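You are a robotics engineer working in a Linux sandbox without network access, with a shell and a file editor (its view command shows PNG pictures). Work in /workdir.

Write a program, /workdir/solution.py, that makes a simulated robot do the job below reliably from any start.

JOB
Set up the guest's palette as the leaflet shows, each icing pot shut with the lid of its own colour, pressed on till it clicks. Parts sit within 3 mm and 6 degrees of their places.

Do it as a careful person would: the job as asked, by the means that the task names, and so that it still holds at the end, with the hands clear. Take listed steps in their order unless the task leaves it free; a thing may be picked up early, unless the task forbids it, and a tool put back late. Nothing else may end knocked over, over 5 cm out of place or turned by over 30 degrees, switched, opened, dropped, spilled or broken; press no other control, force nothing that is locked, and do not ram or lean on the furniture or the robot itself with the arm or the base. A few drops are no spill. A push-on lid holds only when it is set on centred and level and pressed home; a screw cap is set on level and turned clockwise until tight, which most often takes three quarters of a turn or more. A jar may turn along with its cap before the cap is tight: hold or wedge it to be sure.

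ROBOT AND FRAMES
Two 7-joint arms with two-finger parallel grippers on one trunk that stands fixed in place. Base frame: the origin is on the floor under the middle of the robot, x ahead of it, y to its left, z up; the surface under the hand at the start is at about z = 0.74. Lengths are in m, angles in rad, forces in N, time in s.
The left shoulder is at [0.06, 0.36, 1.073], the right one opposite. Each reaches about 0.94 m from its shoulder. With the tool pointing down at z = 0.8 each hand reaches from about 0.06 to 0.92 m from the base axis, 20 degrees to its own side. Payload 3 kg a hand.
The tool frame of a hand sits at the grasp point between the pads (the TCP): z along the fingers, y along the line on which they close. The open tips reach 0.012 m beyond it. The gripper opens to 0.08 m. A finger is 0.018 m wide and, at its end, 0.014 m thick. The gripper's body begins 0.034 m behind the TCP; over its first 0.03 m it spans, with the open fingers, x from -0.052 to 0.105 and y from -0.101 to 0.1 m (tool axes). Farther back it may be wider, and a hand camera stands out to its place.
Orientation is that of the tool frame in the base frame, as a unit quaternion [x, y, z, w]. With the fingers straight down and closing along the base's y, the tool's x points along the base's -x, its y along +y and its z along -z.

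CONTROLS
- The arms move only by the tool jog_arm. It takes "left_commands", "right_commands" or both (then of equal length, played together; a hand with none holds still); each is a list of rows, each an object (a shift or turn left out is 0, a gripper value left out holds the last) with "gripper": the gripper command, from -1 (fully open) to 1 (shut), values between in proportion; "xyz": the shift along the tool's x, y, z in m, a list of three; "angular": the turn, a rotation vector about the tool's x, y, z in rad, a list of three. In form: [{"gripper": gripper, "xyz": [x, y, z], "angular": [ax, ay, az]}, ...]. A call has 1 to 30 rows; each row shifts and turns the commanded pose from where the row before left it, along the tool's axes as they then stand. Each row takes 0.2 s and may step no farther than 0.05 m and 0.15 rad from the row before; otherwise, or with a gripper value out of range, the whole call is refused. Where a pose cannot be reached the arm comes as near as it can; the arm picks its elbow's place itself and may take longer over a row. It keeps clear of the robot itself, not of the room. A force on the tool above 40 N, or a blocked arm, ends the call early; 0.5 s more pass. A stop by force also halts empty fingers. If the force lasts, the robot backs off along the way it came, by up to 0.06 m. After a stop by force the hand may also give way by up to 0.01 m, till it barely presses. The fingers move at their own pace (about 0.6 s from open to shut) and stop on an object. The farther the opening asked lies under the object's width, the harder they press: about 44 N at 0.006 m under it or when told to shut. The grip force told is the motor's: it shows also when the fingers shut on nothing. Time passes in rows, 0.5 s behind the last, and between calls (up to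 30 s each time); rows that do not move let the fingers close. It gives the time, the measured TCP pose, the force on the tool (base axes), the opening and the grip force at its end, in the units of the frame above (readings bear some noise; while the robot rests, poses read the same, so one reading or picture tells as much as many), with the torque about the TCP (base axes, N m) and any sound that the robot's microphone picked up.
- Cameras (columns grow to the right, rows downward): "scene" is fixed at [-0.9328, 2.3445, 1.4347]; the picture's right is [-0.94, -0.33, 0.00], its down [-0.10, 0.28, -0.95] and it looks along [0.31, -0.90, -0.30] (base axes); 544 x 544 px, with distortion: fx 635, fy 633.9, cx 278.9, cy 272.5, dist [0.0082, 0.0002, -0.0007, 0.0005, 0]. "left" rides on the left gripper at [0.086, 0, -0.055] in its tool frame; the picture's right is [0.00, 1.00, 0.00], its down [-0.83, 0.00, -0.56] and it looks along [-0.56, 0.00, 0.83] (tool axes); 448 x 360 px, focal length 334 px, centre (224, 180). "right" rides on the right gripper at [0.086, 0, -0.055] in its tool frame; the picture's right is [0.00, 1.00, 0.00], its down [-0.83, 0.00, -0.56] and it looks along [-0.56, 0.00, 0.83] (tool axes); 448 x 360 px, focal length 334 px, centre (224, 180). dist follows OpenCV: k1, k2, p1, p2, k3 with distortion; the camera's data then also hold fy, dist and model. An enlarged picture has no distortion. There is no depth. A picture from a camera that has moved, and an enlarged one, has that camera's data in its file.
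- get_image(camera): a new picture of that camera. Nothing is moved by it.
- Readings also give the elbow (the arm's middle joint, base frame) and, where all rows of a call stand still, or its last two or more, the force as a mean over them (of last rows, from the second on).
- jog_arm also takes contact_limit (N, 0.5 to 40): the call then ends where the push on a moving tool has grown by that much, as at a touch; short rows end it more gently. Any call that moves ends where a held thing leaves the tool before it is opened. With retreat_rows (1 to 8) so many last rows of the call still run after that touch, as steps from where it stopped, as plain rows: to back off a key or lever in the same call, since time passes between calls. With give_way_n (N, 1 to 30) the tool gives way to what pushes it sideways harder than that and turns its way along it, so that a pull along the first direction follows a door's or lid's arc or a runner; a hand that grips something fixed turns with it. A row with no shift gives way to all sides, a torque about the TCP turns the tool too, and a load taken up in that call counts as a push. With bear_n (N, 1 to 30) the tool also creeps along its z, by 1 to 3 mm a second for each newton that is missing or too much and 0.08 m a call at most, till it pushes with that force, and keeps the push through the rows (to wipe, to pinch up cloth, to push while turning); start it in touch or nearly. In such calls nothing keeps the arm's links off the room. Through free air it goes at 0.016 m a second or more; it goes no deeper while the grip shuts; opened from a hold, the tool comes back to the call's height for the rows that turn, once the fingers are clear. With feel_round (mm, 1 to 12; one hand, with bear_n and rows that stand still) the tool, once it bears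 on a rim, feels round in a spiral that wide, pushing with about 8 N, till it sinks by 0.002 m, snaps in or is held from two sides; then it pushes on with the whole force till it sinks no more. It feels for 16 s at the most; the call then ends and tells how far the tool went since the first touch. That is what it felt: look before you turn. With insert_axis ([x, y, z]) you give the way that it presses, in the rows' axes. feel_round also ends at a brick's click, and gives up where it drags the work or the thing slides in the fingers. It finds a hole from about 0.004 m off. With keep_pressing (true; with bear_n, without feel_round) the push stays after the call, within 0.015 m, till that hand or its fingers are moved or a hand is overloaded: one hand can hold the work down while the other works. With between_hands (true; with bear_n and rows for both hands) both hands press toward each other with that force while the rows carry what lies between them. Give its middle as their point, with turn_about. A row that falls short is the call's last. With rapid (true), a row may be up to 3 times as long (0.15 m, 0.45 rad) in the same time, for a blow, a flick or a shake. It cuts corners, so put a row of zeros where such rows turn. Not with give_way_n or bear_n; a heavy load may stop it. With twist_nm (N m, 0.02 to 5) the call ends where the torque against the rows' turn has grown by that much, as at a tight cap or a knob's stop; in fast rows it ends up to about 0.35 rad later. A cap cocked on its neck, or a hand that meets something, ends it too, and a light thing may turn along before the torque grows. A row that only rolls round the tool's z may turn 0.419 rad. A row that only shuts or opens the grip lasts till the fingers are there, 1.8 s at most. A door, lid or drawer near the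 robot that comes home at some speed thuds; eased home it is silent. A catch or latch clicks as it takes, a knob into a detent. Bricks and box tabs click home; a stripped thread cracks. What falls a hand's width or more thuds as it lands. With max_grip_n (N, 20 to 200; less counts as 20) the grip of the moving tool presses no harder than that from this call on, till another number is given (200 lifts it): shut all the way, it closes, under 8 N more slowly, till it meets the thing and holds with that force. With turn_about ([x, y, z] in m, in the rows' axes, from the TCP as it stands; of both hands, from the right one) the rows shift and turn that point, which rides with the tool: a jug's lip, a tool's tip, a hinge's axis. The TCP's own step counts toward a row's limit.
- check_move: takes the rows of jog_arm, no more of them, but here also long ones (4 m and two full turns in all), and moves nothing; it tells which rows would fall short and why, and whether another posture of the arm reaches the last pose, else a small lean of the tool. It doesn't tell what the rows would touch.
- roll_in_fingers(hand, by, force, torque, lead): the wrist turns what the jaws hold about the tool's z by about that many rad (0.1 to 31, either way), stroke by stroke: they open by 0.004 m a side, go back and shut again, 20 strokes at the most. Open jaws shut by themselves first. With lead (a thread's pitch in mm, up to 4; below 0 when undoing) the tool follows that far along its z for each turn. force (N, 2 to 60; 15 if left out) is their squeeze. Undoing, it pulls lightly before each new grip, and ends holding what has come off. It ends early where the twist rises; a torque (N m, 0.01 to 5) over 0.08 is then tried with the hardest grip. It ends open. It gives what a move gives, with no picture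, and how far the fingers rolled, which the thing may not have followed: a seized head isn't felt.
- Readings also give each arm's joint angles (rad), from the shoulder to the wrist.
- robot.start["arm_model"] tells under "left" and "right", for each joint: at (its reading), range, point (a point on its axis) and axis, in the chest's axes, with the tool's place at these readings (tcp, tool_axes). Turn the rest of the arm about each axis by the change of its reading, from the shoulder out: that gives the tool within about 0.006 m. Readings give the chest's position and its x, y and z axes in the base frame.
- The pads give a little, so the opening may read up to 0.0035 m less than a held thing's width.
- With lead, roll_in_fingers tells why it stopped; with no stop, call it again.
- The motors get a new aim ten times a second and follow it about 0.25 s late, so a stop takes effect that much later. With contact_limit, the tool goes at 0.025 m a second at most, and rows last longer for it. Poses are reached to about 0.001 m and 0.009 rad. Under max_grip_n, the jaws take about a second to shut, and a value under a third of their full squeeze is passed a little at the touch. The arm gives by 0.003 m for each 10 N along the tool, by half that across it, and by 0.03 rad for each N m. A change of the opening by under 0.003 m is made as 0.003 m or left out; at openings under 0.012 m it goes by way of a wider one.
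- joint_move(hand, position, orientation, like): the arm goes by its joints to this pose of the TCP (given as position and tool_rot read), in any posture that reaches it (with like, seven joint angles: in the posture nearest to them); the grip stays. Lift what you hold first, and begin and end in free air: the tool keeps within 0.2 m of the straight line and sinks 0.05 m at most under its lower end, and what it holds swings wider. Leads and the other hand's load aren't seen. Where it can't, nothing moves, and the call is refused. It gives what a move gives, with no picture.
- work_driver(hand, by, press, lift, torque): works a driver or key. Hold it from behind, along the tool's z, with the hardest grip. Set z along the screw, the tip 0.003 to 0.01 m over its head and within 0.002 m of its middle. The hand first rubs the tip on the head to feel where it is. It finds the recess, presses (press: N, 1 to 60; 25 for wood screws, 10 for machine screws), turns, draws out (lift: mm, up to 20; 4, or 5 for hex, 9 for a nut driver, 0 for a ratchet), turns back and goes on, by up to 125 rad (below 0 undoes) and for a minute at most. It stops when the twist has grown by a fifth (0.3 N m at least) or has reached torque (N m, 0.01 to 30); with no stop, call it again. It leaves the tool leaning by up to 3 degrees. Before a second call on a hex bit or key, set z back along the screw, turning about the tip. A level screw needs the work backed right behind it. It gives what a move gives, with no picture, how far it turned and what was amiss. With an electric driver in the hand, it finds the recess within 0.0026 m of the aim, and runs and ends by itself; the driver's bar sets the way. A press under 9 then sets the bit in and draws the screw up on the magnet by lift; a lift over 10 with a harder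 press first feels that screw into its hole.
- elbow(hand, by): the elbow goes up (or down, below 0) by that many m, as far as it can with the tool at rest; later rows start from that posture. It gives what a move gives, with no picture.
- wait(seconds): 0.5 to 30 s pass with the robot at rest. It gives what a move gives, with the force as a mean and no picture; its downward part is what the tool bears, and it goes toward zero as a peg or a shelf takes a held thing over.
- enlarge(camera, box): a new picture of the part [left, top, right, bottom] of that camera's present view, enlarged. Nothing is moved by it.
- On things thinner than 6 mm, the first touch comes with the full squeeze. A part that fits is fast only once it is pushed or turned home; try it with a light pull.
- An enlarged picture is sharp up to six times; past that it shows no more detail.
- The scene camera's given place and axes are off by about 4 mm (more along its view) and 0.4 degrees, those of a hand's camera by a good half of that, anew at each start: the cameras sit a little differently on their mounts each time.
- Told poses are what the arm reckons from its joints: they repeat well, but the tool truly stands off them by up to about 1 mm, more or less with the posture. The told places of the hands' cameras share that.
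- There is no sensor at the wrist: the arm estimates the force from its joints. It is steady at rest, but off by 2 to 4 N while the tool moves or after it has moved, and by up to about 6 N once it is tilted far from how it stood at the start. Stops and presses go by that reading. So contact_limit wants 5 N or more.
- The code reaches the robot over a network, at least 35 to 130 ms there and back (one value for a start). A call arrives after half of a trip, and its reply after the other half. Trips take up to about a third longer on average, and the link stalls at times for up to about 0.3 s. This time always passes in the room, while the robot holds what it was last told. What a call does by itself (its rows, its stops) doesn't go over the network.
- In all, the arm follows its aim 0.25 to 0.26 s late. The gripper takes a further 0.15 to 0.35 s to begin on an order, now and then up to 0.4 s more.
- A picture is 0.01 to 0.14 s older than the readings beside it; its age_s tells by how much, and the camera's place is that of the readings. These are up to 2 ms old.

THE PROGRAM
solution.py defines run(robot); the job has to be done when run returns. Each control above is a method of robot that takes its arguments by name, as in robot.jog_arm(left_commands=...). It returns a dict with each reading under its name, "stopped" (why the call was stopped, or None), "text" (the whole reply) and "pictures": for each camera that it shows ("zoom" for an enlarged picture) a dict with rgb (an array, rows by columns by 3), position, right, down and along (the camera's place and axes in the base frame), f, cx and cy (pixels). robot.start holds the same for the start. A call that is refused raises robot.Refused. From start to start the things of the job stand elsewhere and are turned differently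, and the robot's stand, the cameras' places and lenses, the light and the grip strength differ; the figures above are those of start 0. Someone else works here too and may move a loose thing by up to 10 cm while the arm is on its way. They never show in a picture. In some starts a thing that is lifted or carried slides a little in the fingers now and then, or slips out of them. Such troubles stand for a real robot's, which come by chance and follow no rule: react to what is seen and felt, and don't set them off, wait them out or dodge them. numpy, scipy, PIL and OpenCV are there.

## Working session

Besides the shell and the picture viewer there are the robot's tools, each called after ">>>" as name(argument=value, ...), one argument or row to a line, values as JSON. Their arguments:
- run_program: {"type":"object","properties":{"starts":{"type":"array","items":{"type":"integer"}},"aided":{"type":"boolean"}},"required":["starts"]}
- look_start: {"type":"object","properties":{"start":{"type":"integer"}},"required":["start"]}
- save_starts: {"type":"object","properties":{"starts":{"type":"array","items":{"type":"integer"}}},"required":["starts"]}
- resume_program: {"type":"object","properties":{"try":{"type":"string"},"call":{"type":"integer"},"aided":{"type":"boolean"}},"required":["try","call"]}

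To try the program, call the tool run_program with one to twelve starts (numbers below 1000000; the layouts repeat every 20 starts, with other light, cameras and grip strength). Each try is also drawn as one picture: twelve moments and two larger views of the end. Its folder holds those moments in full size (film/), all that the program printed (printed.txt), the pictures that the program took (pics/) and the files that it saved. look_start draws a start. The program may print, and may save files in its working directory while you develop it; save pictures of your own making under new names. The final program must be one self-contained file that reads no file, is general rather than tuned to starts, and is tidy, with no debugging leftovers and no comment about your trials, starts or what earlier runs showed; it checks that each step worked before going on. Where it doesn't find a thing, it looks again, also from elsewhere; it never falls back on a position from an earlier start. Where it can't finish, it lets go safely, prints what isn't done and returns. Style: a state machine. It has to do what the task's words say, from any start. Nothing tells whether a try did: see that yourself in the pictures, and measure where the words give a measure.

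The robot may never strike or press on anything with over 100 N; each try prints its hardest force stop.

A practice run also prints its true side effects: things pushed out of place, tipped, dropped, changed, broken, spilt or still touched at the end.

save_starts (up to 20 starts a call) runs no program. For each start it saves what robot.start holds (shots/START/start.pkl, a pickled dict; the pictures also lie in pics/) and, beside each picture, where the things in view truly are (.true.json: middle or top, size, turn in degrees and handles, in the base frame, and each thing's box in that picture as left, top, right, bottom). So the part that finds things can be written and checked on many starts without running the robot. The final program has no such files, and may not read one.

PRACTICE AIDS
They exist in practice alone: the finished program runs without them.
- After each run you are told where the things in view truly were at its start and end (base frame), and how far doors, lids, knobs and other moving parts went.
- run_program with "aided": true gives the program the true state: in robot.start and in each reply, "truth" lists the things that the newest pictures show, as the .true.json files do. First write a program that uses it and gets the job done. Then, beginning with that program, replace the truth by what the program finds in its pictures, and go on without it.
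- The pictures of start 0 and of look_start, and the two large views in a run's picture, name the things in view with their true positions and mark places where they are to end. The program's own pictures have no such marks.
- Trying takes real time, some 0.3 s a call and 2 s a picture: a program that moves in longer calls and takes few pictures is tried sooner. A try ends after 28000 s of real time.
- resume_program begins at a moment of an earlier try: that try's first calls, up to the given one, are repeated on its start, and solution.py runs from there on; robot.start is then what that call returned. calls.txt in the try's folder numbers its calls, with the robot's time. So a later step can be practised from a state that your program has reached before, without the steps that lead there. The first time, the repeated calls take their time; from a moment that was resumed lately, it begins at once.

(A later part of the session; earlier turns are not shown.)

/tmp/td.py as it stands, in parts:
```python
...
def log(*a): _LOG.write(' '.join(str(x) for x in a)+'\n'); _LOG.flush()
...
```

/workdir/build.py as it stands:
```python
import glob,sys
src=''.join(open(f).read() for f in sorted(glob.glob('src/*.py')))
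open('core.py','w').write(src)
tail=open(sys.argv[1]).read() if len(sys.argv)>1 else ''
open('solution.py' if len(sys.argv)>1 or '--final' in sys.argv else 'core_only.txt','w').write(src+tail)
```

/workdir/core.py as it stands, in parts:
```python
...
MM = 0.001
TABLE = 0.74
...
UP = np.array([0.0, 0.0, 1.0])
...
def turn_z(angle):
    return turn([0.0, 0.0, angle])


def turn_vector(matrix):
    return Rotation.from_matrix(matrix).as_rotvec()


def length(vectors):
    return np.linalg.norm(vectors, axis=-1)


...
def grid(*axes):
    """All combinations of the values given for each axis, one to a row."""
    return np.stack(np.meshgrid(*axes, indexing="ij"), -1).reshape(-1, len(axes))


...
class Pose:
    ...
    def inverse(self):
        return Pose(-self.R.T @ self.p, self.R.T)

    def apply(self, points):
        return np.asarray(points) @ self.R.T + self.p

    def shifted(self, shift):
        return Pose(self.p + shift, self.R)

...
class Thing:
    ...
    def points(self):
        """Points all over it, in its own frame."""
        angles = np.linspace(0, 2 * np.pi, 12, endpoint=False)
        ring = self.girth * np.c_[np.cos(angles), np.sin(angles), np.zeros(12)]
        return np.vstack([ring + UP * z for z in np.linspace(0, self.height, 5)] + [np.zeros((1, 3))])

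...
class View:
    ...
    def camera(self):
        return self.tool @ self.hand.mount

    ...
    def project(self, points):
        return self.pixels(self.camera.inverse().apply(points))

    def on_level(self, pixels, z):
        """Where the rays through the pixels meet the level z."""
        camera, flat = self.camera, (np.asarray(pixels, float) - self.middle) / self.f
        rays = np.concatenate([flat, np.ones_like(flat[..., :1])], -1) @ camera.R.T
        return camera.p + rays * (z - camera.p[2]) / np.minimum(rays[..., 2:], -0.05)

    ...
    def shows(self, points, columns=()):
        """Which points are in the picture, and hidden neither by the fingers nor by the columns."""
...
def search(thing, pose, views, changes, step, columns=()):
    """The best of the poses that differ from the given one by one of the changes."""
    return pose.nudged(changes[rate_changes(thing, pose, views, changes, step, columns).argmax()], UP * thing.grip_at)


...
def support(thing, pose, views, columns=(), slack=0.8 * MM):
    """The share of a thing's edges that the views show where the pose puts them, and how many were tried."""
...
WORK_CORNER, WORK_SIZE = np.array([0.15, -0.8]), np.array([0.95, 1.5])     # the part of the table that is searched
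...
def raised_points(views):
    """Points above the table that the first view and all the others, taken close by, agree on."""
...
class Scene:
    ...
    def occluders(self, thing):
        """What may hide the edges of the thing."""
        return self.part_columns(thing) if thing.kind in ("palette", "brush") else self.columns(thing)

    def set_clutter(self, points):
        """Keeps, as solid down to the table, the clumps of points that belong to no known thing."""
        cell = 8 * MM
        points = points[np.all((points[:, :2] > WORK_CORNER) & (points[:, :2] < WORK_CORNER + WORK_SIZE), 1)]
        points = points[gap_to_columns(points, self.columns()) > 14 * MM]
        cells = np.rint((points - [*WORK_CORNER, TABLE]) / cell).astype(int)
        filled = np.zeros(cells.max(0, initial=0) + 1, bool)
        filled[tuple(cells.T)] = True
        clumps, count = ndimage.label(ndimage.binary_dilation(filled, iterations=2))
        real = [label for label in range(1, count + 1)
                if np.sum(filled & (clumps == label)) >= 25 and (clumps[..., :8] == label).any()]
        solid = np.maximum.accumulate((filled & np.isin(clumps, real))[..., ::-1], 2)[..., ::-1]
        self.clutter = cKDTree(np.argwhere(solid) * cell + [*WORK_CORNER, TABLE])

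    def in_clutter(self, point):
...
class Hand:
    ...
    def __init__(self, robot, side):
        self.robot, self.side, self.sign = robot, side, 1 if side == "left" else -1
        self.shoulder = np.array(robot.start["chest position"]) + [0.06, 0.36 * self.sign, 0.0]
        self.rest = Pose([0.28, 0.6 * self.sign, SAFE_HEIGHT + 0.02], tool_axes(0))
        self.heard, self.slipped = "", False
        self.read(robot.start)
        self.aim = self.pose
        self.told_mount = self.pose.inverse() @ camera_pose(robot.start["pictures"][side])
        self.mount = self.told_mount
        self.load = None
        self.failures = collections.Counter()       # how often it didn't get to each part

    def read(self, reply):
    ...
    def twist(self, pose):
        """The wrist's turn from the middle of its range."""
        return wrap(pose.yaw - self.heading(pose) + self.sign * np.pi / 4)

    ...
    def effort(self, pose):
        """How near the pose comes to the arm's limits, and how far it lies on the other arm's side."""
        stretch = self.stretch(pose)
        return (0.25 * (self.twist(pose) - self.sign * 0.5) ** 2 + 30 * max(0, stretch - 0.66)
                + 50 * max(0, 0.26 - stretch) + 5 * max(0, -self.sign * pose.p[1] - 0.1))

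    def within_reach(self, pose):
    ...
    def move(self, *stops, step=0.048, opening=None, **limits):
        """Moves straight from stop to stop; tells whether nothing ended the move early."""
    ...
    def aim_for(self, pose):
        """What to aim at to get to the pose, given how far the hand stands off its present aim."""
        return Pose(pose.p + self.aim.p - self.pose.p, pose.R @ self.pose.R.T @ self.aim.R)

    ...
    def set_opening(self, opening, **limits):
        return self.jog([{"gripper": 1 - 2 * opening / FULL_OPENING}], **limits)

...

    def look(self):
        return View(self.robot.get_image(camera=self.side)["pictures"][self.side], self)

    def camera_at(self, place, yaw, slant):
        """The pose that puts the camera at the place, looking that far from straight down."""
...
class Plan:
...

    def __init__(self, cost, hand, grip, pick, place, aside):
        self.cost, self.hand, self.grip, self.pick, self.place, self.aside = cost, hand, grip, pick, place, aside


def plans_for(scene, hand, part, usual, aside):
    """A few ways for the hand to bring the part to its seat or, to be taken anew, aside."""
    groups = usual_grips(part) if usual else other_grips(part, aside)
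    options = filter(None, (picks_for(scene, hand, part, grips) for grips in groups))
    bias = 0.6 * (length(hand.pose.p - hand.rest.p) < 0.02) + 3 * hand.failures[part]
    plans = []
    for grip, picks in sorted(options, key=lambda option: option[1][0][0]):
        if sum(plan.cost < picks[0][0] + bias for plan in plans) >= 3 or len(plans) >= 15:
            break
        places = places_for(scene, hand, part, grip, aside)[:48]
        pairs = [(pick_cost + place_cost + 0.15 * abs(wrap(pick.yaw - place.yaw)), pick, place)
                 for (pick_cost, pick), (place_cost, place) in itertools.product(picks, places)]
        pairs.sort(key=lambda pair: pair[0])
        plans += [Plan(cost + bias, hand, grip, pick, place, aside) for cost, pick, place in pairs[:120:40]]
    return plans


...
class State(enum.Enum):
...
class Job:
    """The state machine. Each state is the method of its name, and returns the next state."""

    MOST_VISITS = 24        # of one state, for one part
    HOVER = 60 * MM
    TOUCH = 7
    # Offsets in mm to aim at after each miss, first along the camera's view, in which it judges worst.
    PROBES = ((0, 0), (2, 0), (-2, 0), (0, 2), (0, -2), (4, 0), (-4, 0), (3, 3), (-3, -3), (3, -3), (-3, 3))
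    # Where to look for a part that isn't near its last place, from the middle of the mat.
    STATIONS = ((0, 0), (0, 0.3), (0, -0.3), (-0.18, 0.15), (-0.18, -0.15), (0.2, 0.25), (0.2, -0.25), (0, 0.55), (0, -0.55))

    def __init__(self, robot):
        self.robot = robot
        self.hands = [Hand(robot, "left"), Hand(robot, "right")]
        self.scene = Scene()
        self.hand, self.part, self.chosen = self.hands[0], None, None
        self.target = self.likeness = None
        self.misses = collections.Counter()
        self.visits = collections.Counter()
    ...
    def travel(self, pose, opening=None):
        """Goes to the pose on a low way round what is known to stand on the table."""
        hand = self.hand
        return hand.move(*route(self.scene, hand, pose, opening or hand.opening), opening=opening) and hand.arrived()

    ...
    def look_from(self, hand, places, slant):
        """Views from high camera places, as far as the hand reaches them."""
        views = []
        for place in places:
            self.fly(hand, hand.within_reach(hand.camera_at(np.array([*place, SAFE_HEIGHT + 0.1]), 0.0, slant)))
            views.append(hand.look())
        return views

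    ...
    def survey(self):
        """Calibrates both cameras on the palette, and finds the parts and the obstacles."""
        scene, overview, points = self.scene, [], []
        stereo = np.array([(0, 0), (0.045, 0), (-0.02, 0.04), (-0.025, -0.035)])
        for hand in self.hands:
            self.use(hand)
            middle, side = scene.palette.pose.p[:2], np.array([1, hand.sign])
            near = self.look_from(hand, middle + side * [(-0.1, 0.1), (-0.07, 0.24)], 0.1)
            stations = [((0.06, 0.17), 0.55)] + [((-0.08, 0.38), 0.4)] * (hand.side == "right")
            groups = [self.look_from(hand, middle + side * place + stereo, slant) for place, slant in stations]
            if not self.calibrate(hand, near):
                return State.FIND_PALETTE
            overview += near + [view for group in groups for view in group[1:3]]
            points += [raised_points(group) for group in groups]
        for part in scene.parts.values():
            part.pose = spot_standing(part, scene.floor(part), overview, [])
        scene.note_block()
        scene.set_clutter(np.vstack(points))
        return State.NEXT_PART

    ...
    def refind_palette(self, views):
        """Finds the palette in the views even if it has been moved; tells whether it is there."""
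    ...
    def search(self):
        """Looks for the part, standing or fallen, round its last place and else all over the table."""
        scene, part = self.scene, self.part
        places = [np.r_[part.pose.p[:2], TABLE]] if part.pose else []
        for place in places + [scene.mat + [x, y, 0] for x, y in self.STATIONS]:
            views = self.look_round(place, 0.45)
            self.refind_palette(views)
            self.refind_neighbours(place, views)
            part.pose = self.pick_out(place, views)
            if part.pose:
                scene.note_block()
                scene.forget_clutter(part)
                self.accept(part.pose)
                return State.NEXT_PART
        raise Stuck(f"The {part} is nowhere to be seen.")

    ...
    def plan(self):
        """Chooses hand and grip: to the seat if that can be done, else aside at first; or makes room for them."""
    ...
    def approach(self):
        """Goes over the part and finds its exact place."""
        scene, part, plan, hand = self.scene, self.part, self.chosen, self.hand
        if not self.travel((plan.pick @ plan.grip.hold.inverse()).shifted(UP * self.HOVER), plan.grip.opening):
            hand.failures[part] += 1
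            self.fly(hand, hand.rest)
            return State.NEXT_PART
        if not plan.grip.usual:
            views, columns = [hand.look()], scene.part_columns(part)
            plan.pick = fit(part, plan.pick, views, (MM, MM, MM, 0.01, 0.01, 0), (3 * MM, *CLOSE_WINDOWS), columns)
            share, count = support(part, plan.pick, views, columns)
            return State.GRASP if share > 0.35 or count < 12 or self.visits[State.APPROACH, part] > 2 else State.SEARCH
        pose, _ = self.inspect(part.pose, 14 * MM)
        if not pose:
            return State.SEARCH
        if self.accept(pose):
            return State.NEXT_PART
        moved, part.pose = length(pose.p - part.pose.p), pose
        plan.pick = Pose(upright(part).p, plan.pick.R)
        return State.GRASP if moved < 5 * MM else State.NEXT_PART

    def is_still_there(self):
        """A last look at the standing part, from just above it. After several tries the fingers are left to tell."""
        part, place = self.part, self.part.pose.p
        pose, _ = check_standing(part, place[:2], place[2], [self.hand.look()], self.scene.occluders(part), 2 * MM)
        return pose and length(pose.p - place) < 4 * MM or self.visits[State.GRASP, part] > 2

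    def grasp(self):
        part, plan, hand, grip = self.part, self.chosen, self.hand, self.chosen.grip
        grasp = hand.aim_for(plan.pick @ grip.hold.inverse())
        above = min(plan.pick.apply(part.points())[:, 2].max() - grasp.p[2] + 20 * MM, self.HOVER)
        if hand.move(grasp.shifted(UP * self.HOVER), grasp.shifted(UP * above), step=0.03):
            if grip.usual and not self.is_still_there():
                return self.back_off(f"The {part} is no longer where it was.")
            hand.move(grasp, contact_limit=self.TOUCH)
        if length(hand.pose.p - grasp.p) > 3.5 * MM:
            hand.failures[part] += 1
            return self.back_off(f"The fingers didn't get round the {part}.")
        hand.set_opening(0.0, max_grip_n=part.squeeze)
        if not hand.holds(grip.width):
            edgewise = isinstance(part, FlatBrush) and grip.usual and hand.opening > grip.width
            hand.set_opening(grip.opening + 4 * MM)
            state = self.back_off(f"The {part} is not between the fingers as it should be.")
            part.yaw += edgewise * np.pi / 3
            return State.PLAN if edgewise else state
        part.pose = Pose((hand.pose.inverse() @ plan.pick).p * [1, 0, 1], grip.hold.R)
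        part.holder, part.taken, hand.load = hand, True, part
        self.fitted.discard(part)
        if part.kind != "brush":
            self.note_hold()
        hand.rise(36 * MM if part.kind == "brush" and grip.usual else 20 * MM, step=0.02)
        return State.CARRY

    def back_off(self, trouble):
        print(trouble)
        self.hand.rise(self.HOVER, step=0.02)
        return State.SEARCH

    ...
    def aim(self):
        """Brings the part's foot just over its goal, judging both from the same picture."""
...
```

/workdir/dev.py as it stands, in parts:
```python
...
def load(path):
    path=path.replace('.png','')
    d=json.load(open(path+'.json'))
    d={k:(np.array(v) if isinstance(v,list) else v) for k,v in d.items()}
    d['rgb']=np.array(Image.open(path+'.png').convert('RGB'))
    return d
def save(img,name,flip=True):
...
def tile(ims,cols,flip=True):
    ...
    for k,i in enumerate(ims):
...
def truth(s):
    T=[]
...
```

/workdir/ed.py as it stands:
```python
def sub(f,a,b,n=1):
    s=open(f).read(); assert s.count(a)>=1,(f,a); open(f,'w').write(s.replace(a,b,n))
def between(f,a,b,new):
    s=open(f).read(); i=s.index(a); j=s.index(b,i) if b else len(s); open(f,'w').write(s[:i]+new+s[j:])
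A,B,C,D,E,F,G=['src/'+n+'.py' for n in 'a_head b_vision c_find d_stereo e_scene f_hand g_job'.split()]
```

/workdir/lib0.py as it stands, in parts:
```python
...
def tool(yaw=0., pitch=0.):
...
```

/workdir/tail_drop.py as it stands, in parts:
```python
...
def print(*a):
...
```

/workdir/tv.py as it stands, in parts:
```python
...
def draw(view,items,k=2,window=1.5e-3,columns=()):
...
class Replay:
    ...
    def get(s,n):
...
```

View /workdir/v/a.png

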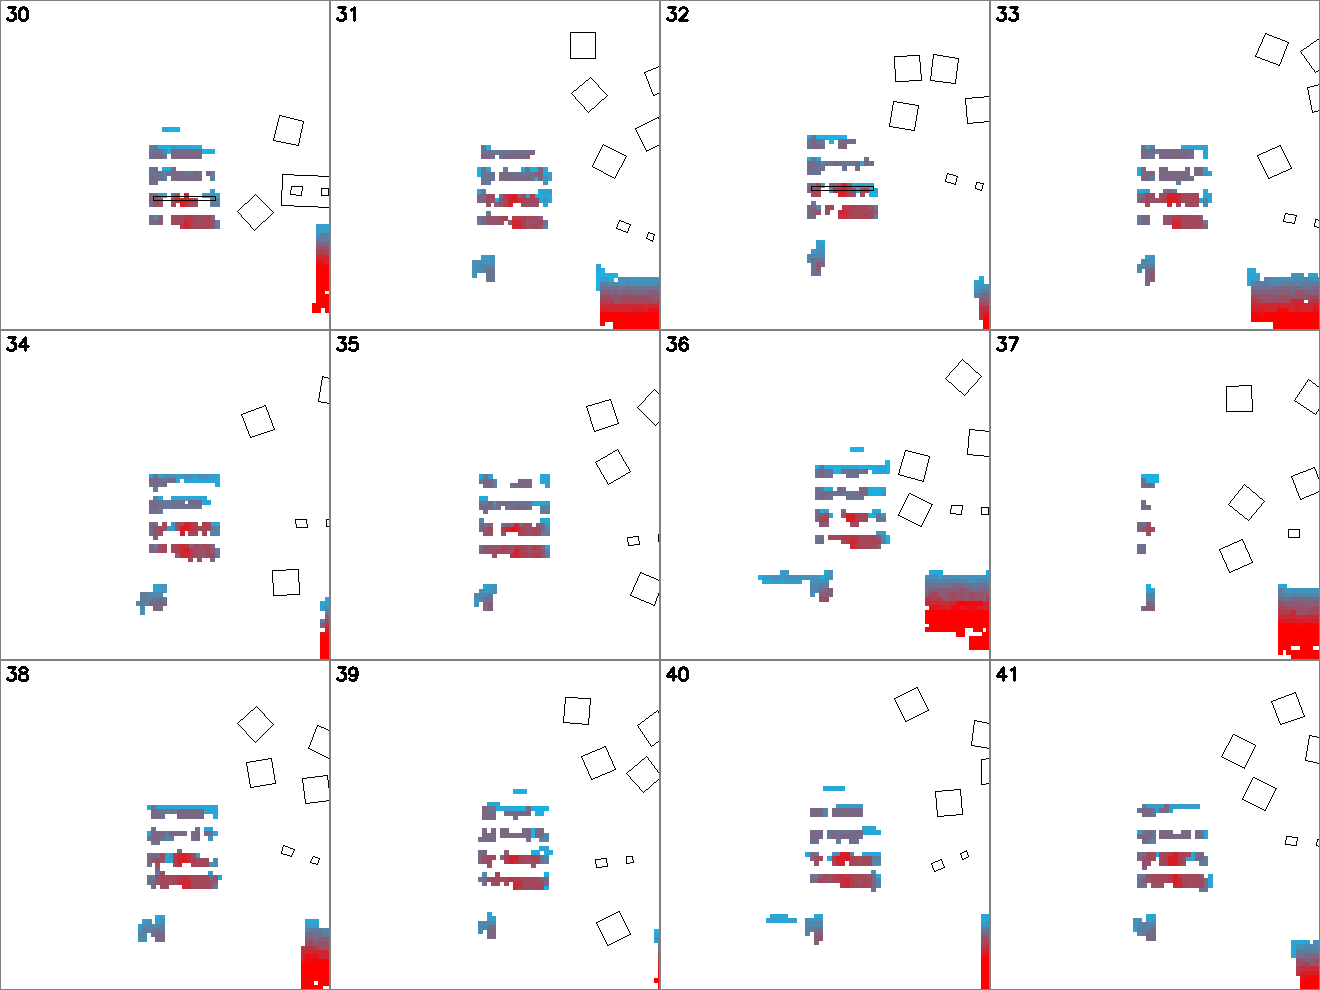

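```bash
cd /workdir && cat > t_a.py <<'E'
from tv import *
ims=[]
for run in ('021_start37','021_start41'):
    R=Replay(run); ns=list(R.V); 
    import re
    end=int(re.search(r'\[(\d+) \S+ \S+\] next_part',open(R.dir+'/log.txt').read()).group(1))
    ns=[n for n in ns if n<=end and R.V[n]['side']=='right']; print(ns)
    vs=[R.get(n)[0] for n in ns]
    for v in vs: print(v.n,v.camera.p,v.camera.R[:,2],load(R.F[v.n]).get('age_s'))
    ims+=[vs[2].rgb,vs[6].rgb,vs[7].rgb]
    for g in (vs[2:6],vs[6:10]):
        P=raised_points(g); print(len(P))
    im=vs[6].rgb.copy(); px=vs[6].project(P).astype(int).clip(0,[447,359]); im[px[:,1],px[:,0]]=(255,0,0); ims[-1]=im
save(tile(ims,3,False),'v/a.png',False)
E
python t_a.py
```

```text
[35, 38, 41, 43, 45, 47, 50, 52, 54, 56, 60, 62, 64, 66]
35 [ 0.42 -0.04  1.18] [ 0.1   0.   -0.99] 0.106
38 [ 0.45 -0.18  1.18] [ 0.1  -0.   -0.99] 0.081
41 [ 0.58 -0.11  1.18] [ 0.52 -0.   -0.85] 0.111
43 [ 0.62 -0.11  1.18] [ 0.52 -0.   -0.85] 0.101
45 [ 0.56 -0.07  1.18] [ 0.52 -0.   -0.85] 0.111
47 [ 0.55 -0.15  1.18] [ 0.52 -0.   -0.85] 0.091
50 [ 0.44 -0.33  1.18] [ 0.39  0.   -0.92] 0.086
52 [ 0.48 -0.32  1.18] [ 0.39  0.   -0.92] 0.096
54 [ 0.42 -0.28  1.18] [ 0.39  0.   -0.92] 0.106
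56 [ 0.41 -0.36  1.18] [ 0.39  0.   -0.92] 0.093
60 [0.43 0.07 0.97] [ 0.4  -0.16 -0.9 ] 0.102
62 [ 0.45 -0.02  0.97] [ 0.28  0.33 -0.9 ] 0.082
64 [ 0.54 -0.03  0.97] [-0.24  0.36 -0.9 ] 0.105
66 [0.57 0.06 0.97] [-0.41 -0.12 -0.9 ] 0.084
27155
4772
[35, 38, 41, 43, 45, 47, 50, 52, 54, 56, 60, 62, 64, 66]
35 [ 0.42 -0.05  1.18] [ 0.1 -0.  -1. ] 0.03
38 [ 0.45 -0.19  1.18] [ 0.1  0.  -1. ] 0.043
41 [ 0.58 -0.12  1.18] [ 0.52 -0.   -0.85] 0.03
43 [ 0.62 -0.12  1.18] [ 0.52 -0.   -0.85] 0.032
45 [ 0.56 -0.08  1.18] [ 0.52 -0.   -0.85] 0.043
47 [ 0.55 -0.15  1.18] [ 0.52 -0.   -0.85] 0.022
50 [ 0.44 -0.32  1.18] [ 0.39 -0.   -0.92] 0.019
52 [ 0.48 -0.33  1.18] [ 0.39 -0.   -0.92] 0.048
54 [ 0.42 -0.29  1.18] [ 0.39 -0.   -0.92] 0.05
56 [ 0.41 -0.36  1.18] [ 0.39 -0.   -0.92] 0.038
60 [0.43 0.06 0.97] [ 0.4  -0.16 -0.9 ] 0.02
62 [ 0.45 -0.02  0.97] [ 0.28  0.33 -0.9 ] 0.033
64 [ 0.54 -0.03  0.97] [-0.24  0.35 -0.9 ] 0.037
66 [0.57 0.06 0.97] [-0.42 -0.12 -0.9 ] 0.02
19402
6179
```

View /workdir/v/a.png

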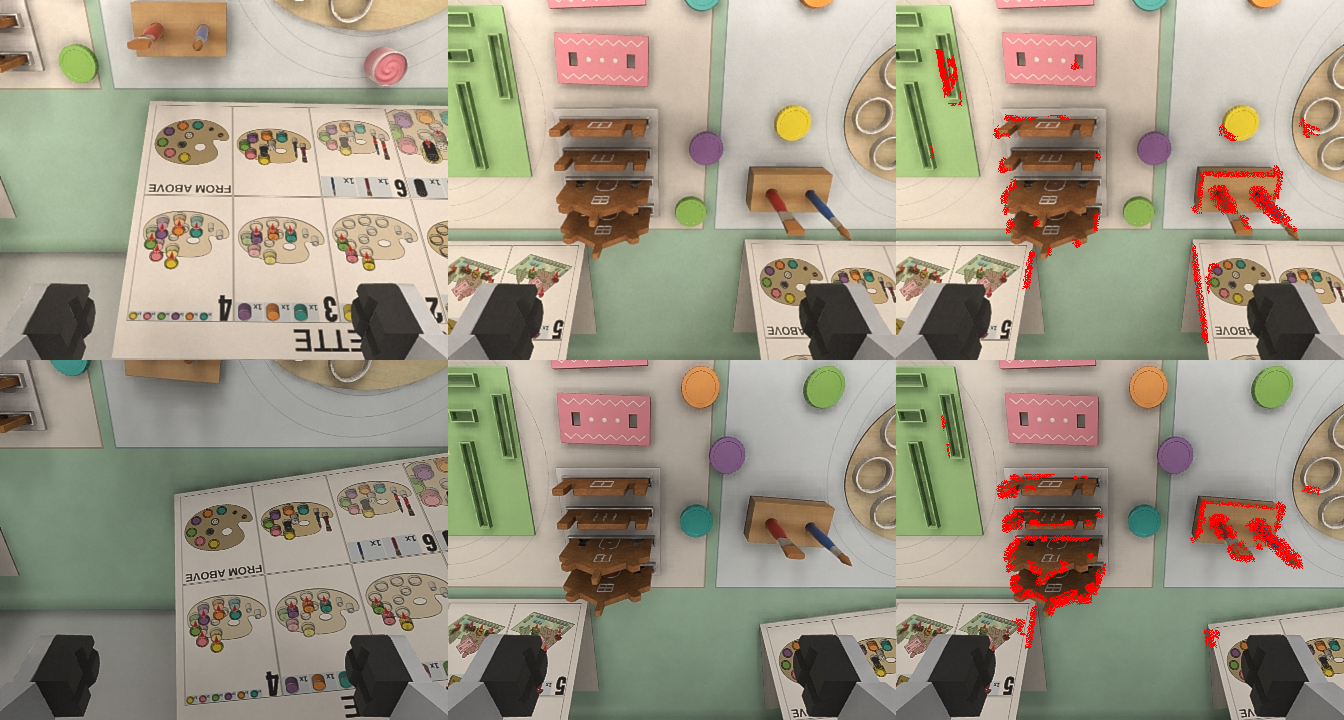

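```bash
cd /workdir && cat > t_a.py <<'E'
from tv import *
import re
for run in ['021_start%d'%s for s in range(30,42)]:
    R=Replay(run); ns=list(R.V); L=open(R.dir+'/log.txt').read()
    end=int(re.search(r'\[(\d+) \S+ \S+\] next_part',L).group(1))
    ns=[n for n in ns if n<=end and R.V[n]['side']=='right']
    vs=[R.get(n)[0] for n in ns]; h=R.get([n for n in R.V if n>end and R.V[n]['side']=='right'][0])[0].hand
    out=[]
    for g in (vs[2:6],vs[6:10]):
      for v in g: v.hand.mount=h.mount
      first=g[0]; corners=(grid([.3,.7],[.3,.7])*first.size).astype(np.float32)
      if g is not None and g[0] is vs[6]:
        for o in g[1:]:
            W=cv2.getPerspectiveTransform(o.project(first.on_level(corners,TABLE)).astype(np.float32),corners)
            l=cv2.warpPerspective(o.light,W,(448,360))
            sh=[]
            for (u,w) in ((240,60),(250,200),(340,130),(70,220),(90,110),(370,220)):
                a=first.light[w-25:w+25,u-25:u+25]; b=l[w-25:w+25,u-25:u+25]
                d,r=cv2.phaseCorrelate(a.astype(float),b.astype(float),cv2.createHanningWindow((50,50),cv2.CV_64F)); sh.append(d)
            out.append(np.median(sh,0).round(1).tolist())
    print(run,load(R.F[vs[6].n])['age_s'],out,np.round((h.mount.p-h.told_mount.p)*1e3,1),np.round(turn_vector(h.mount.R@h.told_mount.R.T)*1e3,1),len(raised_points(vs[6:10])))
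E
python t_a.py;  grep "^[45][0-9] " runs/021_start37/joints.txt
```

```text
021_start30 0.03 [[0.0, 0.1], [-0.2, -0.0], [0.2, 0.1]] [ 2.8 -0.5 -5.8] [ 0.3 -1.5 -0.3] 6607
021_start31 0.034 [[-0.1, -0.1], [-0.3, 0.2], [0.0, 0.2]] [ 2.3  2.7 -3.9] [-1.5  0.4  0.3] 7535
021_start32 0.021 [[-0.1, -0.1], [-0.4, 0.1], [0.7, 0.4]] [-0.7  0.1 -0.1] [ 1.5 -3.6  1.9] 5768
021_start33 0.039 [[0.1, 0.1], [-0.1, -0.1], [-0.1, 0.1]] [-1.  -1.4  3.1] [ 0.1 -3.9 -0.8] 8547
021_start34 0.12 [[0.0, 0.0], [-0.1, -0.1], [0.2, 0.0]] [-2.   0.5  4.2] [4.3 3.2 4.6] 6941
021_start35 0.025 [[-0.1, 0.0], [-0.0, -0.0], [0.0, 0.1]] [ 1.1  1.2 -0.3] [ 2.8 -1.1  1.3] 5888
021_start36 0.052 [[0.1, -0.1], [-0.1, -0.2], [0.1, 0.1]] [ 1.5 -0.   1.3] [4.5 2.1 5.1] 10423
021_start37 0.086 [[0.3, 0.2], [-0.3, 0.7], [0.3, 0.8]] [0.4 1.  3.2] [-0.2  1.   4.1] 3642
021_start38 0.021 [[0.1, -0.1], [-0.1, -0.0], [0.1, -0.1]] [-3.6  1.4  3.1] [2.9 4.  3.4] 6844
021_start39 0.03 [[0.1, -0.2], [-0.0, -0.1], [0.2, 0.0]] [ 1.4  0.2 -2.4] [-2.1  1.5 -2.4] 5656
021_start40 0.043 [[0.1, -0.1], [-0.2, 0.1], [0.3, 0.5]] [1.1 0.2 3.6] [-0.6 -1.5  1.4] 6226
021_start41 0.019 [[0.1, -0.0], [-0.4, 0.0], [0.0, -0.0]] [ 2.6  0.7 -1.3] [-0.2 -2.6  0.9] 5842
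40 joint_move right [0.6625, -0.1143, 1.1217] [0.417, 0.328, -0.042, 1.489, 0.033, 1.374, 0.37]
42 jog_arm right [0.707, -0.1144, 1.1208] [0.391, 0.492, -0.045, 1.241, 0.04, 1.457, 0.346]
44 jog_arm right [0.6416, -0.0746, 1.1215] [0.463, 0.318, -0.016, 1.504, 0.026, 1.365, 0.443]
46 jog_arm right [0.637, -0.1497, 1.1219] [0.391, 0.204, -0.052, 1.663, 0.028, 1.323, 0.335]
48 jog_arm right [0.6371, -0.1495, 1.1219] [0.391, 0.204, -0.052, 1.662, 0.028, 1.323, 0.335]
49 joint_move right [0.5123, -0.3248, 1.1098] [0.098, -0.19, -0.024, 2.15, 0.01, 1.379, 0.068]
51 jog_arm right [0.5577, -0.3246, 1.1092] [0.094, -0.051, -0.028, 1.995, 0.012, 1.398, 0.061]
53 jog_arm right [0.492, -0.2845, 1.1093] [0.134, -0.236, 0.023, 2.197, 0.037, 1.377, 0.143]
55 jog_arm right [0.4873, -0.3598, 1.1103] [0.068, -0.271, -0.063, 2.229, -0.014, 1.382, 0.012]
57 jog_arm right [0.4873, -0.3596, 1.1102] [0.068, -0.269, -0.061, 2.229, -0.014, 1.382, 0.012]
58 joint_move right [0.4967, 0.0358, 1.0802] [0.599, 0.162, 0.106, 1.827, 0.12, 1.229, 1.04]
59 jog_arm right [0.4973, 0.036, 0.9053] [0.599, 0.375, 0.113, 2.004, 0.12, 0.841, 1.002]
```

```bash
cd /workdir && cat > t_a.py <<'E'
from tv import *
import re
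for run in ('021_start37','021_start34','021_start30'):
    R=Replay(run)
    D=[]
    for n in R.V:
        v,sc,p=R.get(n); D.append((n,*(v.tool.p-v.hand.pose.p)*1e3,*turn_vector(v.tool.R@v.hand.pose.R.T)*1e3))
    D=np.array(D); print(run,np.sqrt((D[:,1:]**2).mean(0)),np.abs(D[:,1:]).max(0)); 
    if '37' in run: print(D[(D[:,0]>48)&(D[:,0]<58)]); print(D[(D[:,0]>305)&(D[:,0]<323)])
R=Replay('021_start37'); ns=[n for n in R.V if 305<n<323][:3]; W=[R.get(n) for n in ns]; sc=W[0][1]
T=truth(17); t=[t for t in T if 'palette' in t['name']][0]
save(tile([draw(w[0],[(sc.palette,sc.palette.pose)],k=1) for w in W],3,False),'v/a.png',False)
print([support(sc.palette,sc.palette.pose,[w[0]],sc.occluders(sc.palette)) for w in W])
E
python t_a.py; grep "pal#" runs/021_start37/log.txt | cut -c1-90 | head -30
```

```text
021_start37 [0.48 0.54 0.32 1.35 1.4  0.88] [1.36 1.46 0.81 3.46 3.88 2.48]
[[50.    0.31 -0.66 -0.3  -0.57  3.34 -0.47]
 [52.   -0.03  0.43  0.45  0.09  1.37  0.53]
 [54.    0.18 -0.22  0.18 -0.37  1.7   0.22]
 [56.    0.14  0.13  0.23 -1.43  2.33  0.2 ]]
[[309.     0.59   0.67   0.33   2.91  -1.25   0.8 ]
 [313.     0.37   0.04   0.39   0.18  -1.58  -0.43]
 [317.    -0.4    0.3    0.3    1.68   0.38   0.44]
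 [319.    -0.09   0.26   0.39  -0.11   0.55  -0.17]
 [321.     0.79   0.15   0.25  -0.53   0.93   0.21]]
021_start34 [0.37 0.42 0.32 1.12 1.2  1.18] [1.19 1.15 1.9  2.73 2.91 3.69]
021_start30 [0.43 0.48 0.28 1.4  1.48 0.86] [1.43 0.93 0.86 3.51 4.12 2.34]
[(np.float64(0.13861386138613863), 101), (np.float64(0.18666666666666668), 75), (np.float64(0.0), 0)]
  pal#79 True seatmove [-0.5, -0.1] sup 0.89/151 err [-1.4, 1.4, 0.0] tilt 0.0/0 miss [1.0
  pal#85 True seatmove [0.3, 0.5] sup 0.90/154 err [-1.2, 1.9, 0.0] tilt 0.0/0 
  pal#96 True seatmove [-0.4, -0.6] sup 0.86/125 err [-1.8, 1.2, 0.0] tilt 0.0/0 miss [0.6
  pal#102 True seatmove [0.1, -0.2] sup 0.90/126 err [-1.7, 1.0, 0.0] tilt 0.0/0 
  pal#113 True seatmove [-0.0, 0.7] sup 0.85/118 err [-1.7, 1.7, 0.0] tilt 0.0/0 miss [0.2
  pal#119 True seatmove [0.4, -0.5] sup 0.85/119 err [-1.2, 1.3, 0.0] tilt 0.0/0 
  pal#130 True seatmove [0.3, -0.0] sup 1.00/120 err [-0.9, 1.5, 0.0] tilt 0.0/0 miss [-0.
  pal#136 True seatmove [0.1, -0.3] sup 0.83/242 err [-0.9, 1.0, 0.0] tilt 0.0/0 
  pal#147 True seatmove [-0.4, 0.0] sup 0.98/95 err [-1.3, 1.1, 0.0] tilt 0.0/0 miss [-0.4
  pal#153 True seatmove [0.9, -0.2] sup 0.85/179 err [-0.5, 1.1, 0.0] tilt 0.0/0 
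  pal#164 True seatmove [-0.4, 0.2] sup 0.88/129 err [-0.9, 1.2, 0.0] tilt 0.0/0 miss [0.2
  pal#170 True seatmove [0.9, -0.5] sup 0.90/148 err [-1.4, 1.0, 0.0] tilt 0.0/0 
  pal#183 True seatmove [1.1, 0.6] sup 0.88/104 err [-0.5, 1.0, 0.0] tilt 0.0/0 miss [-1.3
  pal#198 True seatmove [0.1, 0.1] sup 0.76/235 err [-0.4, 1.0, 0.0] tilt 0.0/0 
  pal#209 True seatmove [0.1, -0.3] sup 0.85/128 err [-0.3, 0.7, 0.0] tilt 0.0/0 miss [0.1
  pal#219 True seatmove [0.3, 0.6] sup 0.85/121 err [-0.0, 1.3, 0.0] tilt 0.0/0 miss [-0.4
  pal#232 True seatmove [-0.1, 0.2] sup 0.78/133 err [-0.0, 1.4, 0.0] tilt 0.0/0 miss [-0.
  pal#247 True seatmove [0.1, -0.4] sup 0.65/243 err [0.1, 0.9, 0.0] tilt 0.0/0 
  pal#258 True seatmove [2.0, 2.2] sup 0.87/86 err [2.7, 2.9, 0.0] tilt 0.0/0 
  pal#283 True seatmove [-1.9, -1.3] sup 0.80/117 err [-0.2, 2.0, 0.0] tilt 0.0/0 miss [2.
  pal#298 True seatmove [1.0, 0.4] sup 0.68/151 err [-0.0, 1.3, 0.0] tilt 0.0/0 
  pal#309 True seatmove [-1.3, 4.4] sup 0.44/101 err [0.6, 5.8, 0.0] tilt 0.0/0 
  pal#334 False seatmove [0.0, 0.0] sup 0.47/97 err [0.6, 5.8, 0.0] tilt 0.0/0 
  pal#359 False seatmove [0.0, 0.0] sup 0.51/98 err [0.6, 5.8, 0.0] tilt 0.0/0 
  pal#384 False seatmove [0.0, 0.0] sup 0.39/96 err [0.6, 5.8, 0.0] tilt 0.0/0 
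  pal#409 False seatmove [0.0, 0.0] sup 0.44/98 err [0.6, 5.8, 0.0] tilt 0.0/0 
  pal#432 False seatmove [0.0, 0.0] sup 0.32/94 err [0.6, 5.8, 0.0] tilt 0.0/0 
  pal#455 False seatmove [0.0, 0.0] sup 0.45/101 err [0.6, 5.8, 0.0] tilt 0.0/0 
  pal#480 False seatmove [0.0, 0.0] sup 0.34/97 err [0.6, 5.8, 0.0] tilt 0.0/0 
  pal#503 False seatmove [0.0, 0.0] sup 0.43/101 err [0.6, 5.8, 0.0] tilt 0.0/0 
```

View /workdir/v/a.png

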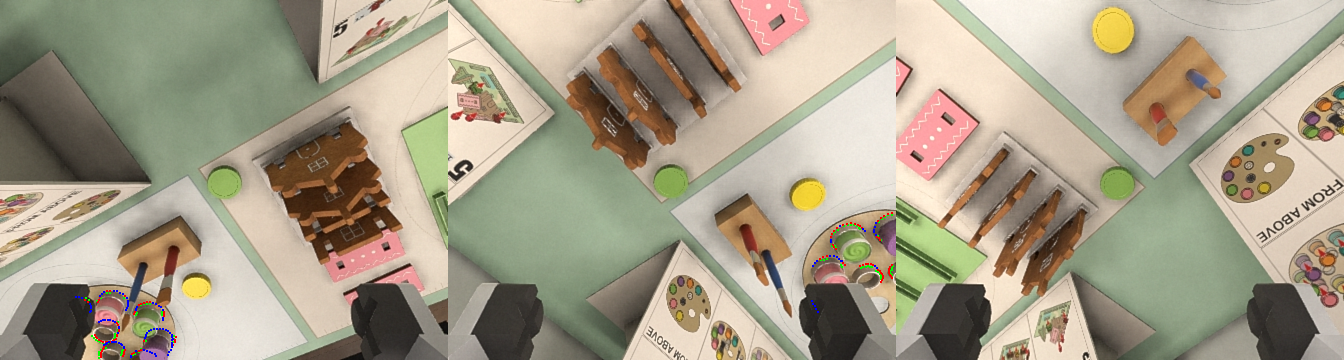

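```bash
cd /workdir && cat > t_st2.py <<'E'
from tv import *
import re,sys,time
def groups(run):
    R=Replay(run); L=open(R.dir+'/log.txt').read()
    end=int(re.search(r'\[(\d+) \S+ \S+\] next_part',L).group(1))
    ns=[n for n in R.V if n<=end and R.V[n]['side']=='right']
    vs=[R.get(n)[0] for n in ns]; n1=[n for n in R.V if n>end and R.V[n]['side']=='right'][0]; h=R.get(n1)[0].hand
    for v in vs: v.hand.mount=h.mount
    sc=R.get([n for n in R.V if n>end][0])[1]
    return vs[6:10],sc
# true outline of the biscuits, from the palette
pts=[]
for x,top,peak in ((.017,.068,.068),(.059,.068,.068),(.101,.075,.127),(.143,.075,.127)):
    for y in np.linspace(-.054,.054,13): pts.append((x,y-.465,TABLE+peak-(peak-top)*abs(y)/.054))
pts=np.array(pts)
def rate_run(run,f):
    g,sc=groups(run); P=f(g); sc.set_clutter(P); o=sc.palette.pose.p*[1,1,0]
    Rz=turn_z(sc.palette.pose.yaw+np.pi/2) if 0 else np.eye(3)
    d=sc.clutter.query(pts+o)[0]
    near=sc.clutter.data-o; near=near[(near[:,1]>-.38)&(near[:,0]<.16)]
    return f"{d.max()*1e3:.0f}/{np.mean(d)*1e3:.0f}"+(f"!{len(near)}" if len(near) else '')
RUNS=['021_start%d'%s for s in (30,31,33,34,35,37,38,39,40,41)]
if __name__=='__main__':
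    print('now',[rate_run(r,raised_points) for r in RUNS])
    import copy
    def blurred(s):
        def f(g):
            for v in g: v.light=cv2.GaussianBlur(v.light,(0,0),s)
            return raised_points(g)
        return f
    for s in (0.9,1.4): print(s,[rate_run(r,blurred(s)) for r in RUNS])
E
time python t_st2.py
```

```text
now ['26/8!56', '22/6', '22/7', '35/10', '26/7', '102/48', '22/7', '28/7', '25/7', '37/9']
0.9 ['26/8!66', '23/7', '22/7', '31/9', '28/8', '48/14', '22/7', '23/6', '25/7', '31/9']
1.4 ['31/8!63', '29/8', '24/8', '37/10', '29/9', '39/12', '22/7', '29/8', '33/9', '37/10']
real	1m27.741s
user	1m31.233s
sys	0m21.975s
```

```bash
cd /workdir && cat > t_a.py <<'E'
from ed import *
sub(F,'''    def look(self):
        return''','''    def look(self):
        """A picture, taken once the arm has come to rest."""
        self.read(self.robot.wait(seconds=0.5))
        return''')
sub(F,"        self.failures = collections.Counter()       # how often it didn't get to each part\n","        self.blocked = []       # poses that it didn't get to\n")
sub(F,'''        """How near the pose comes to the arm's limits, and how far it lies on the other arm's side."""
        stretch = self.stretch(pose)
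        return (0.25 * (self.twist(pose) - self.sign * 0.5) ** 2 + 30 * max(0, stretch - 0.66)
                + 50 * max(0, 0.26 - stretch) + 5 * max(0, -self.sign * pose.p[1] - 0.1))
''','''        """How near the pose comes to the arm's limits, to the other arm's side, and to poses that were blocked."""
        stretch = self.stretch(pose)
        angles = [length(turn_vector(pose.R.T @ each.R)) for each in self.blocked if length(pose.p - each.p) < 0.03]
        return (0.25 * (self.twist(pose) - self.sign * 0.5) ** 2 + 30 * max(0, stretch - 0.66)
                + 50 * max(0, 0.26 - stretch) + 5 * max(0, -self.sign * pose.p[1] - 0.1)
                + sum(3 + 12 * max(0, 1 - angle / 1.2) for angle in angles))
''')
sub(F," + 3 * hand.failures[part]","")
sub(G,'''        if not self.travel((plan.pick @ plan.grip.hold.inverse()).shifted(UP * self.HOVER), plan.grip.opening):
            hand.failures[part] += 1
''','''        if not self.travel(plan.grasp.shifted(UP * self.HOVER), plan.grip.opening):
            hand.blocked.append(plan.grasp)
''')
sub(F,'''cost, hand, grip, pick, place, aside


def plans_for''','''cost, hand, grip, pick, place, aside

    @property
    def grasp(self):
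        return self.pick @ self.grip.hold.inverse()


def plans_for''')
between(G,"        grasp = hand.aim_for(plan.pick @","        hand.set_opening(0.0, max_grip_n",'''        aim = hand.aim_for(plan.grasp)
        above = min(plan.pick.apply(part.points())[:, 2].max() - aim.p[2] + 20 * MM, self.HOVER)
        if hand.move(aim.shifted(UP * self.HOVER), aim.shifted(UP * above), contact_limit=self.TOUCH):
            if grip.usual and not self.is_still_there():
                return self.back_off(f"The {part} is no longer where it was.")
            hand.move(hand.aim_for(plan.grasp), contact_limit=self.TOUCH)
        if length(hand.pose.p - plan.grasp.p) > 3.5 * MM:
            hand.blocked.append(plan.grasp)
            return self.back_off(f"The fingers didn't get round the {part}.")
''')
sub(G,'''            stations = [((0.06, 0.17), 0.55)] + [((-0.08, 0.38), 0.4)] * (hand.side == "right")
            groups = [self.look_from(hand, middle + side * place + stereo, slant) for place, slant in stations]
''','''            groups = [self.look_from(hand, middle + side * (x, y) + stereo, slant) for x, y, slant in self.LOOKOUTS]
''')
sub(G,'''    # Where to look for a part that isn't near its last place, from the middle of the mat.
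    STATIONS = ((0, 0), (0, 0.3), (0, -0.3), (-0.18, 0.15), (-0.18, -0.15), (0.2, 0.25), (0.2, -0.25), (0, 0.55), (0, -0.55))
''','''    # Where each camera looks for obstacles: ahead of the palette, to its own side, and with what slant.
    LOOKOUTS = ((0.06, 0.17, 0.55), (-0.08, 0.38, 0.4), (0.04, 0.4, 0.1))
    # Where to look for a part that isn't near its last place, from the middle of the mat.
    STATIONS = ((0, 0), (0, 0.3), (0, -0.3), (-0.18, 0.15), (-0.18, -0.15), (0.2, 0.25), (0.2, -0.25),
                (0, 0.55), (0, -0.55))
''')
sub(G,'''            self.refind_palette(views)
            self.refind_neighbours''','''            if all(view.shows(scene.palette.pose.p[None]) for view in views):
                self.refind_palette(views)
            self.refind_neighbours''')
sub(E,'''        solid = np.maximum.accumulate((filled & np.isin(clumps, real))[..., ::-1], 2)[..., ::-1]
        self.clutter = cKDTree(np.argwhere(solid) * cell + [*WORK_CORNER, TABLE])
''','''        levels = np.arange(filled.shape[2])
        heights = np.where(filled & np.isin(clumps, real), levels, -1).max(2)
        heights = ndimage.grey_closing(np.pad(heights, (0, 6), constant_values=-1), 6)
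        self.clutter = cKDTree(np.argwhere(levels <= heights[..., None]) * cell + [*WORK_CORNER, TABLE])
''')
sub(E,'''"""Keeps, as solid down to the table, the clumps of points that belong to no known thing."""''','''"""Keeps the clumps of points that belong to no known thing, as solid down to the table and across gaps."""''')
E
python t_a.py; cat > tail_survey.py <<'E'

Job.next_part=lambda self: State.END
E
cat tail.py tail_survey.py > /tmp/ts.py; python build.py /tmp/ts.py; python -c "import solution"; python -m pyflakes core.py; grep -n "def wait\|\"wait\"" runs/0*/calls.txt | head -2; cat build.py
```

```text
import glob,sys
src=''.join(open(f).read() for f in sorted(glob.glob('src/*.py')))
open('core.py','w').write(src)
tail=open(sys.argv[1]).read() if len(sys.argv)>1 else ''
open('solution.py' if len(sys.argv)>1 or '--final' in sys.argv else 'core_only.txt','w').write(src+tail)
python3.13: No module named pyflakes
```

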